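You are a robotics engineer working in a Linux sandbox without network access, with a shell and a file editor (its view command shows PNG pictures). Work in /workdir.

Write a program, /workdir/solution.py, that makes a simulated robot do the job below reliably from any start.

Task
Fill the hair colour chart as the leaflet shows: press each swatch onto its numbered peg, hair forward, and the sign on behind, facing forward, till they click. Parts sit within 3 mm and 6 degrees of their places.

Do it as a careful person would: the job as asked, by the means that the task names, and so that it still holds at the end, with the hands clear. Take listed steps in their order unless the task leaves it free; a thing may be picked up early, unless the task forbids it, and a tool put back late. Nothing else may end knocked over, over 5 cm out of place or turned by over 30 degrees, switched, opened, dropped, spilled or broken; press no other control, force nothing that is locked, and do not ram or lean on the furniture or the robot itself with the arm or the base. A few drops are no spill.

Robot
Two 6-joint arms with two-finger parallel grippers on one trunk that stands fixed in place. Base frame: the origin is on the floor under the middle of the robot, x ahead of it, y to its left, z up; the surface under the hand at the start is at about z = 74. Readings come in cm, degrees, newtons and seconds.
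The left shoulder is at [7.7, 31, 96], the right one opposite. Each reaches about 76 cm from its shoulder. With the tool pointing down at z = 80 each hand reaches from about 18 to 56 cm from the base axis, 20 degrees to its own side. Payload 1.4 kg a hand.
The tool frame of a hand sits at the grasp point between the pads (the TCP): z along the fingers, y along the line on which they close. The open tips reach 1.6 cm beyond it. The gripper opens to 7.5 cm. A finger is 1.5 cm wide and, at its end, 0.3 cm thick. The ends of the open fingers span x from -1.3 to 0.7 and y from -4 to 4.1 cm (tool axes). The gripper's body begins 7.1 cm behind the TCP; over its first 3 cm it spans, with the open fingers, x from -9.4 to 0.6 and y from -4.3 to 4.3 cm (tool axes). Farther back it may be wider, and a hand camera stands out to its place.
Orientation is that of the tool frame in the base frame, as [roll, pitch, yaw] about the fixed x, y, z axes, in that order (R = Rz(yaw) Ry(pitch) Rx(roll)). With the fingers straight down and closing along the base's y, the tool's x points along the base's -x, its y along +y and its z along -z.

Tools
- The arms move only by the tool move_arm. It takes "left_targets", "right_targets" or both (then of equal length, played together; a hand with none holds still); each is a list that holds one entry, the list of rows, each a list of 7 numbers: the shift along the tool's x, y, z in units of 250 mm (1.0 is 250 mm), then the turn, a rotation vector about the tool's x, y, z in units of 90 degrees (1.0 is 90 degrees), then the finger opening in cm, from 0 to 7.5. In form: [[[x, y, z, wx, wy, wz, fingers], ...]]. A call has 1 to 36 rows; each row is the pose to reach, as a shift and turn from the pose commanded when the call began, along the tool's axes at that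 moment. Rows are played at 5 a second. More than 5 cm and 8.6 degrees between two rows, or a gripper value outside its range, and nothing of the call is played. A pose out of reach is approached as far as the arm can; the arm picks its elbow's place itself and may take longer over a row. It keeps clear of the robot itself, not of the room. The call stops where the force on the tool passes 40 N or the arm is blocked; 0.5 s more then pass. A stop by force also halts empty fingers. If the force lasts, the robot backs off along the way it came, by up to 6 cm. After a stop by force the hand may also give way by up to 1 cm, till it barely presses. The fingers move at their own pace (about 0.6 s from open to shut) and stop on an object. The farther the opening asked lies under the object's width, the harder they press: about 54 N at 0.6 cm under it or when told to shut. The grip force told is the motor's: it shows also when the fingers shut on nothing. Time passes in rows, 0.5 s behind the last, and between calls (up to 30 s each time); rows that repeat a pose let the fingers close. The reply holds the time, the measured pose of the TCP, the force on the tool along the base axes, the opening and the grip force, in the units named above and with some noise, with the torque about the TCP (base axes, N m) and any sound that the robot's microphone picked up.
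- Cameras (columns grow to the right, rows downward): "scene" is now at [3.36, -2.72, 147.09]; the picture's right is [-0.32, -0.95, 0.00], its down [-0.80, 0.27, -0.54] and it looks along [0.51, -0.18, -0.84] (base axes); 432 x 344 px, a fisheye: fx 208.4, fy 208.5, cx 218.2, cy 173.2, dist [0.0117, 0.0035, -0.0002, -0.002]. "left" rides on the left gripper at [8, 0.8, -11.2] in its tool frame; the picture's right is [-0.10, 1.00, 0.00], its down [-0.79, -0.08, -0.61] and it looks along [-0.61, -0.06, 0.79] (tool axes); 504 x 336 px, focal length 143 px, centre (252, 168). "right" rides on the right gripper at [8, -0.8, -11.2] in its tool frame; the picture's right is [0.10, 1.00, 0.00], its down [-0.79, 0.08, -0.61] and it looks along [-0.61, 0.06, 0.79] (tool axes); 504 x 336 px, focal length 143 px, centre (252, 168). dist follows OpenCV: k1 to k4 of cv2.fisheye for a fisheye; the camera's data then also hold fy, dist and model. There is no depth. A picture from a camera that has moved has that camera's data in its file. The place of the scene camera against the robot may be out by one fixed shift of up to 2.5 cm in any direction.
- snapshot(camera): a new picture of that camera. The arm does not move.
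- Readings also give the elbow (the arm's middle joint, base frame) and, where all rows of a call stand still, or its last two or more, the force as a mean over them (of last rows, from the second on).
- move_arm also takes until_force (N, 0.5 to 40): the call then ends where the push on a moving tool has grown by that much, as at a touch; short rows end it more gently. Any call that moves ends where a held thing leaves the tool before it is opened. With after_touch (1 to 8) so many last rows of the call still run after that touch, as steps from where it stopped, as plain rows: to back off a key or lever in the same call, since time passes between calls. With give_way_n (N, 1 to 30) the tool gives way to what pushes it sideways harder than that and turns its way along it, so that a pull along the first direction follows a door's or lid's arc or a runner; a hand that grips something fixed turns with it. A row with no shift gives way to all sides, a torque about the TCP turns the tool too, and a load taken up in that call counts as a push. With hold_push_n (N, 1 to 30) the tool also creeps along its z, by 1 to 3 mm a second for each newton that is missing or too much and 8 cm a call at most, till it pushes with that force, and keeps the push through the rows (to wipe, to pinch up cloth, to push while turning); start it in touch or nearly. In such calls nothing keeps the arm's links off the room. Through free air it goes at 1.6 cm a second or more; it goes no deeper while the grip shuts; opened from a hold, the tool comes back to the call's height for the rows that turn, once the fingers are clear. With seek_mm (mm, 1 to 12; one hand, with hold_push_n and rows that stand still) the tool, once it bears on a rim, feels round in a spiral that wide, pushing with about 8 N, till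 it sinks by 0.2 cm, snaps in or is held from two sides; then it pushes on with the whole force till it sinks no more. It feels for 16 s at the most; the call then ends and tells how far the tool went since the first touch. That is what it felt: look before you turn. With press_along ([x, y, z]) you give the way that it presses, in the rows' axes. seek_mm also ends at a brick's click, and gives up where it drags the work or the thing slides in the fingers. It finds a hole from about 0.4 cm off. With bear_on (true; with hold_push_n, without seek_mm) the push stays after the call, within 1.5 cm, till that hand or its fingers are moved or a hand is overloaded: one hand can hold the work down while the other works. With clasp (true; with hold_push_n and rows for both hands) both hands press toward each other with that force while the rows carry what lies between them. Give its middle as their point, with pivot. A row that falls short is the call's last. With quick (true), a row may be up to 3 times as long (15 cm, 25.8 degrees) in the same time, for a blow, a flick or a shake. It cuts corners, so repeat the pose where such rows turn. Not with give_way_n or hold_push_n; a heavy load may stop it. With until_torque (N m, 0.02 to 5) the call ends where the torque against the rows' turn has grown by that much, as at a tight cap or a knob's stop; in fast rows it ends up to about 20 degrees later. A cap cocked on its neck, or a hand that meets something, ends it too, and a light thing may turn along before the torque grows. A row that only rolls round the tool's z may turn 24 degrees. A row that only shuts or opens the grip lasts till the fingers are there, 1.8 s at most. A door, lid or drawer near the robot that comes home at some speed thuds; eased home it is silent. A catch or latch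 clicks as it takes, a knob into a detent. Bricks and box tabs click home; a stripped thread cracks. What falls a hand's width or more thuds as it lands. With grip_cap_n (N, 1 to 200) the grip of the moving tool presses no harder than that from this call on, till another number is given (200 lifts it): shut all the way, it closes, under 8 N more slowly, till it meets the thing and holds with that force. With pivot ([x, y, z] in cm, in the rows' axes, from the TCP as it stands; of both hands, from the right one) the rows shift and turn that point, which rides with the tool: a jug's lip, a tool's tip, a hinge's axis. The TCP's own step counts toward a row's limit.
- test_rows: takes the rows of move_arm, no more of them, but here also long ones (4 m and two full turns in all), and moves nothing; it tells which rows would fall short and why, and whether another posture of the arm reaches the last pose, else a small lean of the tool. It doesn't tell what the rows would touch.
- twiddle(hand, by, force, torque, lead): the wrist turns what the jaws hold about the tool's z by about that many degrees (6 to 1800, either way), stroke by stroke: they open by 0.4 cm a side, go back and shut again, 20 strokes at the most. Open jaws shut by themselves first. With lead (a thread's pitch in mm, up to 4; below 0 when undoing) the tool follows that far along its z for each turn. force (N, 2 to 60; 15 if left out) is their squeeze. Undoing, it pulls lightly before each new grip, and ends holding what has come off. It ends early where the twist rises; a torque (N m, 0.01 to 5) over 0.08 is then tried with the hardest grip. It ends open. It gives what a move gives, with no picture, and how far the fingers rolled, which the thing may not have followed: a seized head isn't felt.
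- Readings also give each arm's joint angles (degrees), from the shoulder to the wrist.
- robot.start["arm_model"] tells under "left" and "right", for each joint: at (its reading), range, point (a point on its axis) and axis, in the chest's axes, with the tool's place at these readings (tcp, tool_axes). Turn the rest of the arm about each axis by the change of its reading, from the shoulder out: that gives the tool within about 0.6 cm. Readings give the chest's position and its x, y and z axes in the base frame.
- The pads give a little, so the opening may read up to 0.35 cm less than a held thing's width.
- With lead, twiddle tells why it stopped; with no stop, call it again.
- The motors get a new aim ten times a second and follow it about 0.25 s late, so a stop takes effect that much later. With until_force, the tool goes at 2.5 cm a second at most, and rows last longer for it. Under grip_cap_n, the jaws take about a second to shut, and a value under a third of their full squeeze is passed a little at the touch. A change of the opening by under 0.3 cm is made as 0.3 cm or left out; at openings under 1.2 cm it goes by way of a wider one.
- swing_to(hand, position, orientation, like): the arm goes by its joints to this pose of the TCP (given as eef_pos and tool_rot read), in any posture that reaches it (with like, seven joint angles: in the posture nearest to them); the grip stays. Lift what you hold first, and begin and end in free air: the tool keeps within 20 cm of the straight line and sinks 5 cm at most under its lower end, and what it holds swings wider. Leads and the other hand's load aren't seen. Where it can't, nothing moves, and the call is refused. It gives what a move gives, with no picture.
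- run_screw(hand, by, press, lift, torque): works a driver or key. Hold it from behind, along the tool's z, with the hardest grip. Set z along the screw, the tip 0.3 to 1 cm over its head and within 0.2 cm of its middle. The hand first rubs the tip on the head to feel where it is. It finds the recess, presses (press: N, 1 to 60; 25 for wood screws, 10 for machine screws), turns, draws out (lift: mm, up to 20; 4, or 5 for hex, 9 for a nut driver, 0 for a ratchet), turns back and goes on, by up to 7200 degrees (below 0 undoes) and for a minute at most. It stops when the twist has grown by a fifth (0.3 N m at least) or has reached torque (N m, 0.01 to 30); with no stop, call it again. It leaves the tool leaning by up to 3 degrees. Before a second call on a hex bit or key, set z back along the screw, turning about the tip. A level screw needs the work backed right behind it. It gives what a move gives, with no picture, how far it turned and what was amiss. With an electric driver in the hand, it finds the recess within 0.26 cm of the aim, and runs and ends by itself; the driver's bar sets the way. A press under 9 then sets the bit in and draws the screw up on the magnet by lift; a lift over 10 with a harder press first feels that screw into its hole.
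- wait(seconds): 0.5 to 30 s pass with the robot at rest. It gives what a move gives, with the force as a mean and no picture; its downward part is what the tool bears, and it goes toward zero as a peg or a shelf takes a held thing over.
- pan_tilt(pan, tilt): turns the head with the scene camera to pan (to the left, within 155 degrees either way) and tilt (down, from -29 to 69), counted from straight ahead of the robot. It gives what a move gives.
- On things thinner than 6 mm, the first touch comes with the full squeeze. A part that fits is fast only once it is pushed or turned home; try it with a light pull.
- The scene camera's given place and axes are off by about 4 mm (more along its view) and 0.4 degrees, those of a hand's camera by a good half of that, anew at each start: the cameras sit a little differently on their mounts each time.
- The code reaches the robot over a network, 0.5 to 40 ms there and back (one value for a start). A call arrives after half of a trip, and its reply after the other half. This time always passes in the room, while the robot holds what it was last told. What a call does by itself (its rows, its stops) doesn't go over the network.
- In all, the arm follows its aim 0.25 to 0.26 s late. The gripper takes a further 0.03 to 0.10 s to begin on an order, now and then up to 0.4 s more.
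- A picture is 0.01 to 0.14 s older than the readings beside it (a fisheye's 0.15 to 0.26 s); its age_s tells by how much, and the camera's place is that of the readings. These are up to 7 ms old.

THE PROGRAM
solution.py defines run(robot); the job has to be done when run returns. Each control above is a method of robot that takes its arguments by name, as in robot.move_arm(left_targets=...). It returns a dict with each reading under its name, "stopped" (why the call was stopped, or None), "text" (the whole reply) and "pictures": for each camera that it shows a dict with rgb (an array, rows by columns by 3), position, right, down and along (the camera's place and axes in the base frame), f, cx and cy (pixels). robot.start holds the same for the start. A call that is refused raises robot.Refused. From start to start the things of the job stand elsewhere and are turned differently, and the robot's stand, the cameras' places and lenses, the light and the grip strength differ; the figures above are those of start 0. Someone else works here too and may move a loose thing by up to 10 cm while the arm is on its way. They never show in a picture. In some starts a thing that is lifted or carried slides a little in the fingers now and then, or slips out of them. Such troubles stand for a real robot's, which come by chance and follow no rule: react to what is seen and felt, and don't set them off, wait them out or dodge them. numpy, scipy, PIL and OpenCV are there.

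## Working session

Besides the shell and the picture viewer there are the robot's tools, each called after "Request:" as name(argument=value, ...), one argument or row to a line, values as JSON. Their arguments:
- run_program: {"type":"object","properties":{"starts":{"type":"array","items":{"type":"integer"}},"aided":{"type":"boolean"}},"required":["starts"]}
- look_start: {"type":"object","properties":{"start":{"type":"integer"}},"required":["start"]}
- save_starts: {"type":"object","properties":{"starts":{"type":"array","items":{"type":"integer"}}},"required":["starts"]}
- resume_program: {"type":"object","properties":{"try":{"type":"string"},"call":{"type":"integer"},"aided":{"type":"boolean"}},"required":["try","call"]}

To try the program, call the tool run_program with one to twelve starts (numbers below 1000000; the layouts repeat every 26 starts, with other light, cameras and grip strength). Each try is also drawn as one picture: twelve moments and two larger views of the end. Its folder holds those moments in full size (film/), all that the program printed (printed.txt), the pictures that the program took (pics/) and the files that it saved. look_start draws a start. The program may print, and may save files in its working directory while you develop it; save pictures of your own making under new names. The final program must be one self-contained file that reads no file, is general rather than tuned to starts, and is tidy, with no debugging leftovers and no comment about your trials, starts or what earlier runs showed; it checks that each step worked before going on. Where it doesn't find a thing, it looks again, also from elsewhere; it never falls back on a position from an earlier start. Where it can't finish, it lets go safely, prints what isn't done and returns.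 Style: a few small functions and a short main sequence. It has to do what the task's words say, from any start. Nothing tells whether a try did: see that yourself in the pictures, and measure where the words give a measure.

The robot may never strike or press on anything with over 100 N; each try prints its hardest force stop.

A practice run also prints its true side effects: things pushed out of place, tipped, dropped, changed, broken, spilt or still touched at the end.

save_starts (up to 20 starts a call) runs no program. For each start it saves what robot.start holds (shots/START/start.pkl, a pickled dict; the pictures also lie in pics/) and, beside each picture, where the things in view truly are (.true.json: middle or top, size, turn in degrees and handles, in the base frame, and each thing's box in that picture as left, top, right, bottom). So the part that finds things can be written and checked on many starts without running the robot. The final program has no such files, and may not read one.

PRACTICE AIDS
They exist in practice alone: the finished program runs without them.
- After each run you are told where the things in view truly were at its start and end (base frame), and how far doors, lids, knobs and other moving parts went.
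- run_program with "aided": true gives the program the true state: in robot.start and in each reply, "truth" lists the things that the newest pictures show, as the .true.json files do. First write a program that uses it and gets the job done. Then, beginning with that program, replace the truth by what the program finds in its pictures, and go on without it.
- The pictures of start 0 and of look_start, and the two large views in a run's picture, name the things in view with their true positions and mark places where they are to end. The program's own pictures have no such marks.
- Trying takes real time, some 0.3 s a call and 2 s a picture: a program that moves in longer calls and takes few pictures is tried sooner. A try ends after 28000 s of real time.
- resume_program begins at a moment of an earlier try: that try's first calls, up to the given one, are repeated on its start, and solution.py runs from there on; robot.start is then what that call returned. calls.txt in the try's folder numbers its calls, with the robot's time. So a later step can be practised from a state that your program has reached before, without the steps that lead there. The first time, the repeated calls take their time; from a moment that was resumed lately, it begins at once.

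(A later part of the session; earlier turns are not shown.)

```bash
cd /workdir; grep -n -i -E "hook|debug|pickle|open\(|trace|truth" solution.py; sed -n 520,1050p solution.py
```

```text
828:def hook(grip, angle):
845:        return hook(grip, 0)
1230:        arm.straight(T @ hook(grip, angle)[0])
        self.aim = self.q
        self.read(self.robot.swing_to(hand=self.side, position=T[:3, 3].tolist(), orientation=angles.tolist(),
                                      like=self.reply[self.side + "_joint angles"]))

    def look(self, masked=True):
        self.play([self.q])
        if self.q[2] < EASY_LOW[2] + 6:      # the camera of a stretched arm is slow to come to rest
            self.read(self.robot.wait(seconds=2))
        view = View(self.robot.snapshot(camera=self.side)["pictures"][self.side], self.tool @ self.mount)
        return view.without([carry(self.tool, hull) for hull in gripper_hulls(self.opening)] if masked else [])

    def find_fingers(self):
        """Correct the camera's mount by where it sees the fingers."""
        fit = self.look(masked=False).fit(self.tool, finger_edges(self.opening), MOUNT_SPREAD,
                                          reaches=(6, 4, 3, 2, 1.5))
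        if fit.share > 0.75:
            self.mount = inv(fit.pose) @ self.tool @ self.mount
        return fit.share > 0.75

    def calibrate(self, sightings):
        """Fit the arm's errors to (joints, play, true tool pose) triples; returns each one's misfit."""
        def misfits(error):
            return np.array([to_vector(inv(self.true_pose(q, lag, error)) @ T) for q, lag, T in sightings])

        def residuals(error):
            return np.r_[(misfits(error) / (0.15, 0.15, 0.15, 0.07, 0.07, 0.07)).ravel(),
                         (error - ERROR_MEAN) / ERROR_SPREAD]

        self.error = least_squares(residuals, self.error, loss="soft_l1", f_scale=1.5, max_nfev=20).x
        return np.linalg.norm(misfits(self.error)[:, 3:], axis=1)



# ---------------------------------------------------------------- finding things by their colours

TABLE_COLOUR, WHITE, CLIP_COLOUR = (105, 125, 140), (184, 189, 185), (150, 156, 155)
SIGN_DARK, SIGN_FACE = (26, 29, 34), (58, 50, 57)
HAIR_COLOURS = dict(zip(SWATCHES, (
    (38, 42, 45), (64, 50, 44), (122, 69, 48), (130, 105, 54), (155, 155, 132), (90, 98, 104),
    (104, 38, 43), (152, 92, 115), (68, 50, 98), (42, 58, 113), (36, 100, 102), (58, 95, 48))))
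CELL = 0.25
MAP_POINTS = np.dstack(np.meshgrid(np.arange(95, 15, -CELL), np.arange(62, -62, -CELL), indexing="ij"))


def map_cells(points):
    """Column and row of points on the map of the table."""
    return (MAP_POINTS[0, 0] - points[..., :2])[..., ::-1] / CELL


def shade(rgb):
    """Colour coordinates in which light and shadow count less than hue."""
    mixing = np.float32([[0.7, -0.4, 0.15], [-0.7, -0.4, 0.15], [0, 0.8, 0.15]])
    return np.log(np.asarray(rgb, np.float32) + 15) @ mixing


def unlike(a, b):
    """From 0 for equal shades to 1 for quite different ones."""
    d = np.square(a - b).sum(-1)
    return d / (d + 0.15 ** 2)


def from_above(picture, drop):
    """The head camera's fisheye picture, redrawn as a pinhole view straight down."""
    lens = at(z=-drop) @ camera_pose(picture)
    x, y, z = lens[:3, 3]
    ahead, left = np.moveaxis(MAP_POINTS, -1, 0)
    rays = carry(inv(lens), np.dstack([ahead, left, 0 * left + TABLE_Z]))
    off_axis = np.linalg.norm(rays[..., :2], axis=-1, keepdims=True)
    angle = np.arctan2(off_axis, rays[..., 2:])
    angle = angle * np.polyval([*picture["dist"][::-1], 1], angle ** 2)
    centre = picture["cx"] - 0.5, picture["cy"] - 0.5
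    pixels = rays[..., :2] / off_axis * angle * (picture["f"], picture["fy"]) + centre
    column, row = map_cells(np.array([x, y])) + 0.5
    rgb = sample(np.asarray(picture["rgb"], np.float32), pixels)
    return View({"rgb": rgb, "f": (z - TABLE_Z) / CELL, "cx": column, "cy": row}, at(x, y, z, -90) @ pose((180, 0, 0)))


def even_shades(view):
    """The view's shades with the camera's tint and the fall of light taken out by the table's colour."""
    shades, table = shade(view.rgb), shade(TABLE_COLOUR)
    u, v = np.meshgrid(*(np.linspace(-1, 1, n, dtype=np.float32) for n in view.grey.shape[::-1]))
    terms = np.dstack([u ** 0, u, v, u * u, u * v, v * v])
    some, seen = terms[::6, ::6][view.hidden[::6, ::6] == 0], shades[::6, ::6][view.hidden[::6, ::6] == 0] - table
    trust = np.exp(-np.square(seen / 0.2).sum(-1))
    for stiffness, width in ((1e4, 0.1), (1e4, 0.06), (3, 0.05), (0.3, 0.04), (0.3, 0.04)):
        weighted = some.T * trust
        drift = np.linalg.solve(weighted @ some + np.diag([1e-3] + [stiffness] * 5), weighted @ seen)
        trust = np.exp(-np.square((seen - some @ drift) / width).sum(-1))
    return shades - terms @ drift.astype(np.float32)


def box_patches(foot, size, colours, pitch):
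    """Rows of point (3), normal times area (3) and shade (3); colours go -x, +x, -y, +y, -z, +z."""
    counts = np.maximum(np.round(np.divide(size, pitch)), 1)
    rows = []
    for (axis, sign), colour in zip(itertools.product(range(3), (-1, 1)), colours):
        points = grid(*([sign / 2] if a == axis else (np.arange(n) + 0.5) / n - 0.5 for a, n in enumerate(counts)))
        normal = np.eye(3)[axis] * sign * np.prod(size) / size[axis] / len(points)
        rows += [[*((point + (0, 0, 0.5)) * size + foot), *normal, *shade(colour)] for point in points]
    return np.array(rows)


def patches(name):
    if name == SIGN:
        return np.vstack([box_patches((0, 0, 0), SIGN_FOOT, [SIGN_DARK] * 6, 2),
                          box_patches((0, 0, SIGN_FOOT[2]), SIGN_PANEL, [WHITE, WHITE, SIGN_FACE] + [WHITE] * 3, 2)])
    hair = [[x * width + HAIR_SWEEP[name] * (-y - 0.9), y, 1.1, 0, 0, 0.8, *shade(HAIR_COLOURS[name])] for x in (-1, 1)
            for y, width in ((-1.8, 0.3), (-2.6, 0.45), (-3.4, 0.6), (-4.2, 0.6), (-5, 0.5), (-5.7, 0.3))]
    return np.vstack([box_patches((0, 0, 0), CLIP_SIZE, [CLIP_COLOUR] * 6, (0.9, 0.9, 1.8)), hair])


class Colours:
    """A view's colours, set against those of the table, the board and the seated swatches."""

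    def __init__(self, view, table):
        self.view, shades = view, even_shades(view)
        on_board = view.covered([carry(table.board, corners((0, 0, 0), (*BOARD_SIZE[:2], 0)))])[..., None] > 0
        self.oddness = unlike(shades, np.where(on_board, shade(WHITE), shade(TABLE_COLOUR)))
        for name in set(table.filled) - {SIGN}:
            hair = view.covered([carry(table.place(name), hair_hull(name))], 3) > 0
            self.oddness[hair] = np.minimum(self.oddness[hair], unlike(shades[hair], shade(HAIR_COLOURS[name])))
        self.layers = np.dstack([shades, self.oddness])

    def likeness(self, name, poses):
        """How much better the part at each pose explains the picture than its absence does (at best 1)."""
        model, scores = patches(name), []
        for chunk in np.array_split(poses, 1 + len(poses) * len(model) // 200000):
            rays = carry(inv(chunk), [self.view.camera[:3, 3]]) - model[:, :3]
            area = np.maximum((rays * model[:, 3:6]).sum(-1), 0) / np.linalg.norm(rays, axis=-1)
            pixels = self.view.project(chunk, model[:, :3])
            seen = sample(self.layers, pixels)
            gain = (seen[..., 3] - unlike(seen[..., :3], model[:, 6:])) * self.view.shows(pixels)
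            scores.append((gain * area).sum(-1) / area.sum(-1))
        return np.concatenate(scores)

    def refine(self, name, T, searches):
        """The likeliest pose near T and its likeness; each search is a shift, a turn and a number of steps."""
        for search in searches:
            poses = around(T, *search)
            scores = self.likeness(name, poses)
            T = poses[np.argmax(scores)]
        return T, scores.max()

    def hair_name(self, name, T):
        """The swatch whose colour is nearest to that of the hair lying as this one would at T."""
        seen = np.median(sample(self.layers, self.view.project(T, patches(name)[-12:, :3]))[:, :3], axis=0)
        return min(SWATCHES, key=lambda other: unlike(seen, shade(HAIR_COLOURS[other])))


# ---------------------------------------------------------------- what lies where

HEAD_VIEWS = ((0, 55), (14, 50), (-14, 50))
# The sign stands upright, lies face down or lies face up.
SIGN_POSTURES = pose([(0, 0, 0), (100, 0, 0), (-100, 0, 0)], [(0, 0, 0), (0, 0, 1.4), (0, 0, 1.4)])


def disk(diameter):
    return cv2.getStructuringElement(cv2.MORPH_ELLIPSE, (round(diameter / CELL) | 1,) * 2)


def clearance(heights, points):
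    """How far the lowest of each set of points lies above a height map."""
    cells = np.clip(np.round(map_cells(points)), 0, np.subtract(heights.shape[::-1], 1))
    column, row = np.moveaxis(cells.astype(int), -1, 0)
    return (points[..., 2] - heights[row, column]).min(-1)


class Table:
    """The poses of the board and the loose parts, and the room that other things take."""

    def __init__(self):
        self.board, self.parts, self.filled = None, {}, []
        self.postures = dict.fromkeys(PLACES, UPRIGHT)
        self.misses = []                        # where a part was thought to be but the fingers found none
        self.home, self.pulls = None, 0         # where the board stood before it was drawn nearer, and how often
        self.head_drop, self.stale = None, True
        self.foreign = np.zeros(MAP_POINTS.shape[:2], bool)

    def place(self, name):
        return self.board @ at(*PLACES[name])

    def board_hull(self):
        return carry(self.board, corners((0, 0, -BOARD_SIZE[2]), BOARD_SIZE))

    def hulls(self, but=()):
        poses = {**self.parts, **{name: self.place(name) for name in self.filled}}
        return [hull for name, T in poses.items() if name not in but for hull in part_hulls(name, T)]

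    def heights(self, but=None, board=True):
        """A height map; foreign things at the back (the leaflet) count as rising steeply."""
        depth = cv2.distanceTransform(np.uint8(self.foreign & (MAP_POINTS[..., 0] > 60)), cv2.DIST_L2, 3) * CELL
        heights, hulls = np.float32(TABLE_Z + np.minimum(3 * depth, 27)), self.hulls([but])
        if board and self.board is not None:
            pegs = [corners(peg, np.multiply(PEG_SIZE, (1, 1, 2)))
                    for peg in (*PLACES.values(), *SIGN_PEGS) if peg != PLACES[SIGN]]
            hulls += [self.board_hull(), *carry(self.board, pegs)]
        for hull in sorted(hulls, key=lambda hull: hull[:, 2].max()):
            outline = cv2.convexHull(np.round(map_cells(hull)).astype(np.int32))
            cv2.fillConvexPoly(heights, outline, float(hull[:, 2].max()))
        return heights

    def survey(self, picture, wanted):
        """Update the board's and the wanted parts' poses from a picture of the head camera."""
        if self.head_drop is None:      # the board's size tells how high the camera truly is
            self.head_drop = self.find_board(from_above(picture, 0), 1.5)[2, 3] - BOARD_Z
        view = from_above(picture, self.head_drop)
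        self.board = levelled(self.find_board(view, 0.01), BOARD_Z)
        self.home, self.stale = self.home if self.pulls else self.board, False
        colours = Colours(view, self)
        known, postures, self.parts = self.parts, dict(self.postures), {}
        if SIGN in wanted:
            self.mask_foreign(colours, 11)
            self.find_sign(colours)
        self.mask_foreign(colours, 5.5)
        self.find_swatches(colours, [name for name in wanted if name != SIGN])
        for name, T in self.parts.items():
            if name in known and np.less(gap(known[name], T), (1.0, 15)).all():
                self.parts[name], self.postures[name] = known[name], postures[name]

    def find_board(self, view, height_spread):
        x, y, yaw = grid(np.arange(26, 70), np.arange(-30, 31), np.arange(0, 180, 4)).T
        poses, outline = at(x, y, BOARD_Z, yaw), box_edges((0, 0, 0), (*BOARD_SIZE[:2], 0), None, -1, 4, 1, (2, 1))
        ways = poses[np.argmax(view.edge_scores(poses, outline, 3))] @ at(yaw=np.array([0, 180]))
        if self.filled:
            ways = [min(ways, key=lambda T: gap(T, self.board)[1])]
        fits = [view.fit(T, board_edges(view, T, self.filled), (0.01, 0.01, 3, 1, 1, height_spread),
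                         reaches=(5, 4, 3, 2, 2)) for T in ways]
        fit = max(fits, key=lambda fit: fit.share)
        if fit.share < 0.5:
            raise Setback("the board is not in sight")
        return fit.pose

    def mask_foreign(self, colours, width):
        """Mask the parts known so far, and all unknown things wider than this."""
        view = colours.view
        odd = cv2.morphologyEx(np.uint8(colours.oddness > 0.4), cv2.MORPH_CLOSE, disk(0.7))
        known = view.covered(self.hulls() + [self.board_hull()], 7)
        foreign = cv2.morphologyEx(odd & ~known, cv2.MORPH_OPEN, disk(width))
        view.hidden = view.covered(self.hulls(but=self.filled), 5) | cv2.dilate(foreign, disk(0.7))
        self.foreign = foreign > 0

    def odd_spots(self, colours, pitch):
        """Points of the table or board where the picture shows something else."""
        view, step = colours.view, round(pitch / CELL)
        points = np.dstack([MAP_POINTS, np.full(MAP_POINTS.shape[:2], TABLE_Z + 1)])[::step, ::step]
        pixels = view.project(np.eye(4), points)
        on_table = (points[..., 0] > 20) & (np.abs(points[..., 1]) < 57)
        points = points[(sample(colours.oddness, pixels) > 0.2) & view.shows(pixels) & on_table]
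        on_board = (np.abs(carry(inv(self.board), points)[:, :2]) < np.divide(BOARD_SIZE[:2], 2)).all(1)
        return np.c_[points[:, :2], np.where(on_board, BOARD_Z, TABLE_Z)]

    def find_sign(self, colours):
        spots = self.odd_spots(colours, 1.5)
        poses = at(*spots.T[..., None], np.arange(0, 360, 15)).reshape(-1, 4, 4)
        best = [poses[np.argmax(colours.likeness(SIGN, poses @ posture))] @ posture for posture in SIGN_POSTURES]
        found = [colours.refine(SIGN, T, ((1.5, 12, 3), (0.5, 4, 3))) for T in best]
        posture = int(np.argmax(np.subtract([score for _, score in found], (0, 0.1, 0.1))))     # in doubt, it stands
        if found[posture][1] > 0.25:
            self.parts[SIGN], self.postures[SIGN] = found[posture][0], posture

    def find_swatches(self, colours, names):
        """Give each name its likeliest spot, the surest first; the board's print can deceive."""
        middles = at(*self.odd_spots(colours, 0.75).T[..., None], np.arange(0, 360, 15)).reshape(-1, 4, 4)
        poses = middles @ at(y=3)
        scores = np.array([colours.likeness(name, poses) - 0.15 * (poses[:, 2, 3] > TABLE_Z) for name in names])
        while scores.size and scores.max() > 0.08:
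            index, best = np.unravel_index(np.argmax(scores), scores.shape)
            name = names[index]
            T = self.parts[name] = colours.refine(name, poses[best], ((0.6, 12, 3),))[0]
            self.postures[name] = STRANDED if T[2, 3] > TABLE_Z else UPRIGHT
            taken = carry(T, [(0, y, 0) for y in (0, -2, -4, -5.5)])[:, None, :2]
            scores[index] = -1
< truncated lines 277-286 >
...er one
SWATCH_GRIPS = [Grip(0, flip, tilt) for flip in (0, 180) for tilt in (-25, -15, -5, 5, 15, 25, 30, 35, 40)]
SIGN_GRIPS = [Grip(along, flip, tilt)
              for along in (-6, -2.5, 0, 2.5, 6) for flip in (0, 180) for tilt in (-20, 0, 15, 30)]
SWATCH_SLANTS = [(lean, skew) for lean in span(24, 8) for skew in span(20, 10)]
SIGN_SLANTS = [(lean, 0) for lean in span(60, 5) if abs(lean) not in (5, 10)]
OPENING = {False: 4.4, True: 2.6}       # on the way to a swatch, to the sign
WIDTH = {False: CLIP_SIZE[0], True: SIGN_PANEL[1]}
PINCH_HEIGHT = {False: 1.1, True: SIGN_HEIGHT - 1.5}
TRUNK_CLEARANCE = 19.5                  # the gripper stays this far ahead of the base
STAGING_SPOTS = at(*grid(np.arange(27, 57, 3), span(42, 3), [TABLE_Z], np.arange(0, 360, 30)).T)
# A fallen swatch stood on the tip of its hair, leaning so that it comes down the right way up.
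TOPPLING = {posture: at(0, HAIR_END, 0.9) @ pose((lean, 0, 0)) @ pose((0, roll, 0)) @ at(0, -HAIR_END, -0.9)
            for posture, lean, roll in ((ON_SIDE, 65, 90), (UPSIDE_DOWN, 70 + HAIR_DROOP, 180))}


def attitude(grip, yaw):
    return at(yaw=yaw + grip.skew) @ pose((grip.lean, 0, 0)) @ at(yaw=grip.flip) @ pose((0, -grip.tilt, 0)) @ DOWN


def tipped(grip, angle):
    """The sign's pose when it has tipped by this angle towards a hand with this grip."""
    side = np.sign(grip.lean)
    heel = at(y=-side * SIGN_FOOT[1] / 2)
    return heel @ pose((side * angle, 0, 0)) @ inv(heel)


def hook(grip, angle):
    """Tool pose and opening with the far pad over the top edge of the sign, which has tipped by this angle."""
    side, slant = np.sign(grip.lean), np.radians(abs(grip.lean))
    overhang = min(1.8, 2.6 / np.tan(slant))
    opening = SIGN_PANEL[1] / np.cos(slant) + overhang * np.tan(slant) + 0.8
    edge = carry(tipped(grip, angle), (grip.along, side * SIGN_PANEL[1] / 2, SIGN_HEIGHT))
    tips = edge + carry(pose((grip.lean, 0, 0)), (0, side * (0.15 - opening / 2), -overhang))
    return at(*tips) @ attitude(grip, 0) @ at(z=-1.6), opening


def grasp(name, grip):
    """Tool pose and opening with which the hand arrives at a part."""
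    if grip.side:
        depth = 0.8 + 0.6 * np.tan(np.radians(abs(grip.lean))) - 0.006 * abs(grip.tilt)
        foot = at(grip.along, grip.side * (SIGN_FOOT[1] / 2 - depth), SIGN_FOOT[2] / 2) @ pose((-90 * grip.side, 0, 0))
        return foot @ attitude(grip, 0) @ at(z=-1.6), SIGN_FOOT[2] + 1.8
    if name == SIGN and grip.lean:
        return hook(grip, 0)
    if name == SIGN:
        return at(grip.along, 0, SIGN_HEIGHT - 2.4) @ attitude(grip, 0) @ at(z=-1.6), OPENING[True]
    R = attitude(grip, 90)
    lowest = carry(R, grid((-0.55, 0.6), (-2, 2), [1.6]))[:, 2].min()
    x, y, _ = carry(R, (-0.1, 0, 1))
    return at(-x, -y, (0.2 if grip.lean else 0.45) - lowest) @ R, OPENING[False]


def gripper_points(opening):
    """Points on the fingers, the gripper's body and its camera, in the tool frame."""
    sections = (-0.55, 0.3, 1.6), (-1.7, 0.55, 0), (-2.8, 0.85, -1.5), (-4.3, 1.7, -3.5)
    fingers = [(x, side * (opening / 2 + y), z)
               for side in (-1, 1) for far, thick, z in sections for x in (far, 0.6) for y in (0, thick)]
    body = grid((-9.4, -4.4, 0.6), (-4.5, 0, 4.5), [-7.1]), grid([-9.4, 0.6], (-5.5, 5.5), [-10])
    camera = grid([9.7], span(3, 1.5), [-9.9]), grid([6.3, 11], (-3, 3), [-12.5])
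    return np.vstack([fingers, *body, *camera, grid([-4.4], (-4, 4), (-16, -21))])


def part_points(name):
    """Points all over a part's underside."""
    if name == SIGN:
        return grid(span(8.5, 1.06), (-1.1, 1.1), [0])
    return np.vstack([grid(span(1.3, 1.3), (-0.9, 0.9), [0]), hair_hull(name)[::2]])


def effort(arm, tools, opening, heights, spare=1.5):
    """A cost for each tool pose: it grows near joint limits and obstacles, and is infinite beyond."""
    margin = joint_margin(arm.joints_for(tools))
    costs, reached = np.full(margin.shape, np.inf), margin > spare
    points = carry(tools[reached], gripper_points(opening))
    room = np.minimum(clearance(heights, points), points[..., 0].min(-1) - TRUNK_CLEARANCE)
    tightness = 0.8 * np.clip(1 - margin[reached] / 12, 0, 1) + 2 * np.clip(0.15 - room, 0, 2)
    costs[reached] = np.where(room > -1.8, tightness, np.inf)
    return costs


def awkwardness(name, grip):
    slant = abs(grip.skew) / 25 + abs(grip.lean) / (30 if name == SIGN else 16)
    return 0.5 * ((grip.tilt - 5) / 35) ** 2 + 0.01 * grip.along ** 2 + slant


def seating_effort(arm, name, places, grasps, heights):
    """Cost of pressing a part home with each grasp; the sign must be held between its pegs."""
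    tools = places[..., None, :, :] @ grasps
    costs = sum(effort(arm, at(z=z) @ tools, WIDTH[name == SIGN] + 0.9, heights) for z in (0, 1.4)) / 2
    tilt, reach = np.degrees(np.arccos(-grasps[:, 2, 2])), np.linalg.norm((tools - arm.home)[..., :2, 3], axis=-1)
    weakness = 0.8 * (tilt / 40) ** 3 + 0.1 * np.clip(reach - 54, 0, None)
    return np.where(np.abs(carry(grasps, [(0, 0, 1.6)])[:, 0, 0]) < 3.2, costs + weakness, np.inf)


class Route:
    """The cheapest ways for one part to its place, if need be by way of free spots on the table.

    For a fallen swatch they end where it is turned over.
    """

    def __init__(self, arms, table, name, posture=UPRIGHT):
        self.arms, self.name, self.posture = arms, name, posture
        self.place, self.heights = table.place(name), table.heights(but=name)
        self.grips = SIGN_GRIPS if name == SIGN else SWATCH_GRIPS
        self.grasps = np.array([grasp(name, grip)[0] for grip in self.grips])
        taken = cv2.dilate(np.uint8((self.heights > TABLE_Z) | table.foreign), disk(3.5 if posture == UPRIGHT else 8))
        self.spots = STAGING_SPOTS[clearance(TABLE_Z + taken, carry(STAGING_SPOTS, part_points(name))) > -0.5]
        self.unease = np.tile([awkwardness(name, grip) for grip in self.grips], len(arms))
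        handling = np.hstack([self.handling_effort(arm, self.spots, self.grasps) for arm in arms])
        self.from_hand = last = np.hstack([self.last_effort(arm, self.grasps) for arm in arms])
        for _ in range(3):
            self.from_spot = 1.2 + (handling + self.unease + self.from_hand).min(1)
            self.from_hand = np.minimum(last, (handling + self.from_spot[:, None]).min(0, initial=np.inf))

    def handling_effort(self, arm, poses, grasps, spare=9):
        return effort(arm, poses[:, None] @ grasps, OPENING[self.name == SIGN], self.heights, spare)

    def toppling_effort(self, arm, grasps):
        """For each spot and grasp: the cost of standing the swatch on its hair so that it falls there."""
        landing = self.handling_effort(arm, self.spots, self.grasps).min(1) + 0.02 * np.abs(self.spots[:, 0, 3] - 38)
        return landing[:, None] + self.handling_effort(arm, self.spots @ TOPPLING[self.posture], grasps, spare=3)

    def last_effort(self, arm, grasps):
        if self.posture in TOPPLING:
            return self.toppling_effort(arm, grasps).min(0, initial=np.inf)
        return seating_effort(arm, self.name, self.place, grasps, self.heights)

    def first_grasp(self, T):
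        """The arm and grip with which to take the part from T, if there are any."""
        slants, best = SIGN_SLANTS if self.name == SIGN else SWATCH_SLANTS, (np.inf, None, None)
        for (arm, grip), onward in zip(itertools.product(self.arms, self.grips), self.from_hand):
            if onward < best[0]:
                grips = [grip._replace(lean=lean, skew=skew) for lean, skew in slants]
                tools, openings = zip(*(grasp(self.name, grip) for grip in grips))
                costs = onward + effort(arm, T @ np.array(tools), min(openings), self.heights)
                costs += [awkwardness(self.name, slanted) for slanted in grips]
                best = min(best, (costs.min(), arm, grips[np.argmin(costs)]), key=lambda option: option[0])
        return best[1:]

    def next_spot(self, arm, must_rest=False):
        """Where to set down what the arm holds, or None if it can go straight to the route's end."""
        grasps = inv(arm.held)[None]
        way = np.linalg.norm(self.spots[:, :2, 3] - self.place[:2, 3], axis=1)
        costs = self.handling_effort(arm, self.spots, grasps)[:, 0] + np.minimum(self.from_spot, 50) + 0.004 * way
        last = np.inf if must_rest else self.last_effort(arm, grasps)[0]
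        if min(last, costs.min()) == np.inf:
            raise Setback(f"there is no room for the {self.name}")
        return None if last < costs.min() + 0.5 else self.spots[np.argmin(costs)]

    def toppling_spot(self, arm):
        return self.spots[np.argmin(self.toppling_effort(arm, inv(arm.held)[None]))]

    def meeting(self, giver):
        """Where one arm holds the fallen sign upright in the air, and the arm and grip that take it over."""
        poses = at(z=10) @ STAGING_SPOTS
        taking = np.hstack([self.handling_effort(arm, poses, self.grasps) + 50 * (arm is giver) for arm in self.arms])
        giving = self.handling_effort(giver, poses, inv(giver.held)[None], spare=3)
        crossing = 1 + SIDES[giver.side] * (poses @ inv(giver.held))[:, 1:2, 2]     # best pointing to the other side
        costs = giving + 2 * crossing + 0.03 * np.abs(poses[:, 1:2, 3]) + taking + 2 * self.unease + self.from_hand
        if costs.min() > 50:
            raise Setback("the hands cannot meet to right the sign")
        spot, arm, grip = np.unravel_index(np.argmin(costs), (len(poses), len(self.arms), len(self.grips)))
        return poses[spot], self.arms[arm], self.grips[grip]


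def fallen_sign_grasp(arms, table):
    """The arm and grip with which to take the fallen sign by its foot, if there are any."""
    T, heights = table.parts[SIGN], table.heights(but=SIGN)
    side = np.sign(T[2, 1])
    grips = [grip._replace(along=along, lean=-side * lean, side=side)
             for grip in SWATCH_GRIPS for along, lean in grid(span(6, 2), np.arange(0, 41, 10))]
    tools, openings = zip(*(grasp(SIGN, grip) for grip in grips))
    unease = [awkwardness(SIGN, grip) + abs(grip.along) / 4 for grip in grips]
    costs = np.array([effort(arm, T @ np.array(tools), openings[0], heights) + unease for arm in arms])
    if costs.min() == np.inf:
        return None, None
    return arms[costs.argmin() // len(grips)], grips[costs.argmin() % len(grips)]


def near_edge(board):
    """The middle of the board's edge that faces the robot, with x pointing across the board; and its length."""
    facing = round(-yaw_of(board) / 90)
    depth, width = BOARD_SIZE[:2][::(-1) ** abs(facing)]
    return board @ at(yaw=90 * facing) @ at(-depth / 2, 0, -BOARD_SIZE[2]), width


def pushing_holds(arm, board):
    """Ways (arm, tool pose, extra cost) to set shut fingers at this arm's end of the board's near edge."""
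    (edge, width), side = near_edge(board), SIDES[arm.side]
    grips = [grip._replace(lean=lean) for grip in SWATCH_GRIPS for lean in (-12, 0, 12)]
    leaning_apart = [(tool, grip) for grip in grips if (tool := grasp(None, grip)[0])[1, 2] * side < -0.2]
    return [(arm, edge @ at(-0.5, side * (width / 2 - inset), -0.15) @ tool, inset + awkwardness(None, grip))
            for inset in (2, 5) for tool, grip in leaning_apart]


def best_hold(table, holds, shift, opening):
    """Of these holds on a thing, the arm and tool pose that are best for shifting it."""
    heights = table.heights(board=False)
    costs = [extra + effort(arm, tool[None], opening, heights, spare=4)
             + effort(arm, at(*shift) @ tool[None], opening, 0 * heights, spare=4) for arm, tool, extra in holds]
    if np.min(costs) == np.inf:
        raise Setback("the thing to be shifted is out of reach")
    return holds[np.argmin(costs)][:2]


def board_shift(arms, table, names):
    """The least shift of the board that brings these parts' places well within reach and can be undone."""
    shifts = grid(np.arange(0, -16, -1), span(8, 1))
    boards, bare = at(*shifts.T) @ table.board, np.full(table.foreign.shape, TABLE_Z)
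    costs = 0.25 * np.linalg.norm(shifts, axis=1) + (1 + 3 * table.pulls) * shifts.any(1)
    sideways = shifts @ near_edge(table.board)[0][:2, 1]        # the part that pushing on that edge will not undo
    costs += np.clip(np.abs(sideways) - 2.5, 0, None)
    for arm in arms:
        tools = np.array([tool for _, tool, _ in pushing_holds(arm, at(-1.5) @ table.board)])
        too_near = effort(arm, at(*shifts.T)[:, None] @ tools, 0, bare, spare=4).min(1) == np.inf
        costs += 10 * (too_near & shifts.any(1) & (np.linalg.norm((boards - table.home)[:, :2, 3], axis=1) > 3.7))
    for name in names:
        grasps = np.array([grasp(name, grip)[0] for grip in (SIGN_GRIPS if name == SIGN else SWATCH_GRIPS)])
        efforts = np.hstack([seating_effort(arm, name, boards @ at(*PLACES[name]), grasps, bare) for arm in arms])
        costs += 4 * np.clip(efforts.min(1) - 0.5, 0, 10)
    loose = np.vstack([np.zeros(3)] + [carry(T, part_points(name))
                                       for name, T in table.parts.items() if table.postures[name] != STRANDED])
    intrusion = (np.divide(BOARD_SIZE[:2], 2) + 0.3 - np.abs(carry(inv(boards), loose)[..., :2])).min(-1).max(-1)
    overhang = 20 - carry(boards, corners((0, 0, 0), BOARD_SIZE))[..., 0].min(-1)
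    return shifts[np.argmin(costs + 2 * np.clip(intrusion, 0, 3) + 2 * np.clip(overhang, 0, None))]


# ---------------------------------------------------------------- moving about and looking

def travel(arm, table, T, opening=None):
    """Go to T by the joints, drawing the hand up and back wherever it would come near something."""
    heights = cv2.dilate(table.heights(but=arm.load), disk(3))
    load = np.zeros((1, 3))
    if arm.load:
        load = np.vstack([carry(arm.held, part_points(arm.load)), *part_hulls(arm.load, arm.held)])
    points = np.vstack([gripper_points(max(arm.opening, opening or 0)), load])
    goal = arm.joints_for(arm.within_reach(T))
    easing = np.sin(np.linspace(0, np.pi / 2, 2 + int(np.abs(goal - arm.q).max() / 4))[1:])
    tools = np.array([arm.true_pose(arm.q + (goal - arm.q) * part) for part in easing])
    inward = (arm.home - tools)[:, :3, 3] * (1, 1, 0)
    retreat = 0.4 * inward / np.linalg.norm(inward, axis=1, keepdims=True) + (0, 0, 0.8)
    options = pose(shift=retreat[:, None] * np.arange(25)[:, None]) @ tools[:, None]
    ends = carry(np.array([arm.tool, tools[-1]]), load)
    from_ends = np.linalg.norm((carry(tools, load)[:, None] - ends)[..., :2], axis=-1)
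    room = 1.5 + np.minimum(from_ends.max(2).min(1), 4.5) * bool(arm.load)      # a load may droop in the fingers
    needed = np.argmax(np.minimum(clearance(heights, carry(options, points)), room[:, None]), axis=1)
    index = np.arange(len(tools))
    lifts = (needed - np.maximum(2 * np.abs(index - index[:, None]) - 2, 0)).max(1)
    arm.glide([np.clip(arm.joints_for(T), JOINT_LOW - 1, JOINT_HIGH + 1) for T in options[index, lifts]], opening)
```

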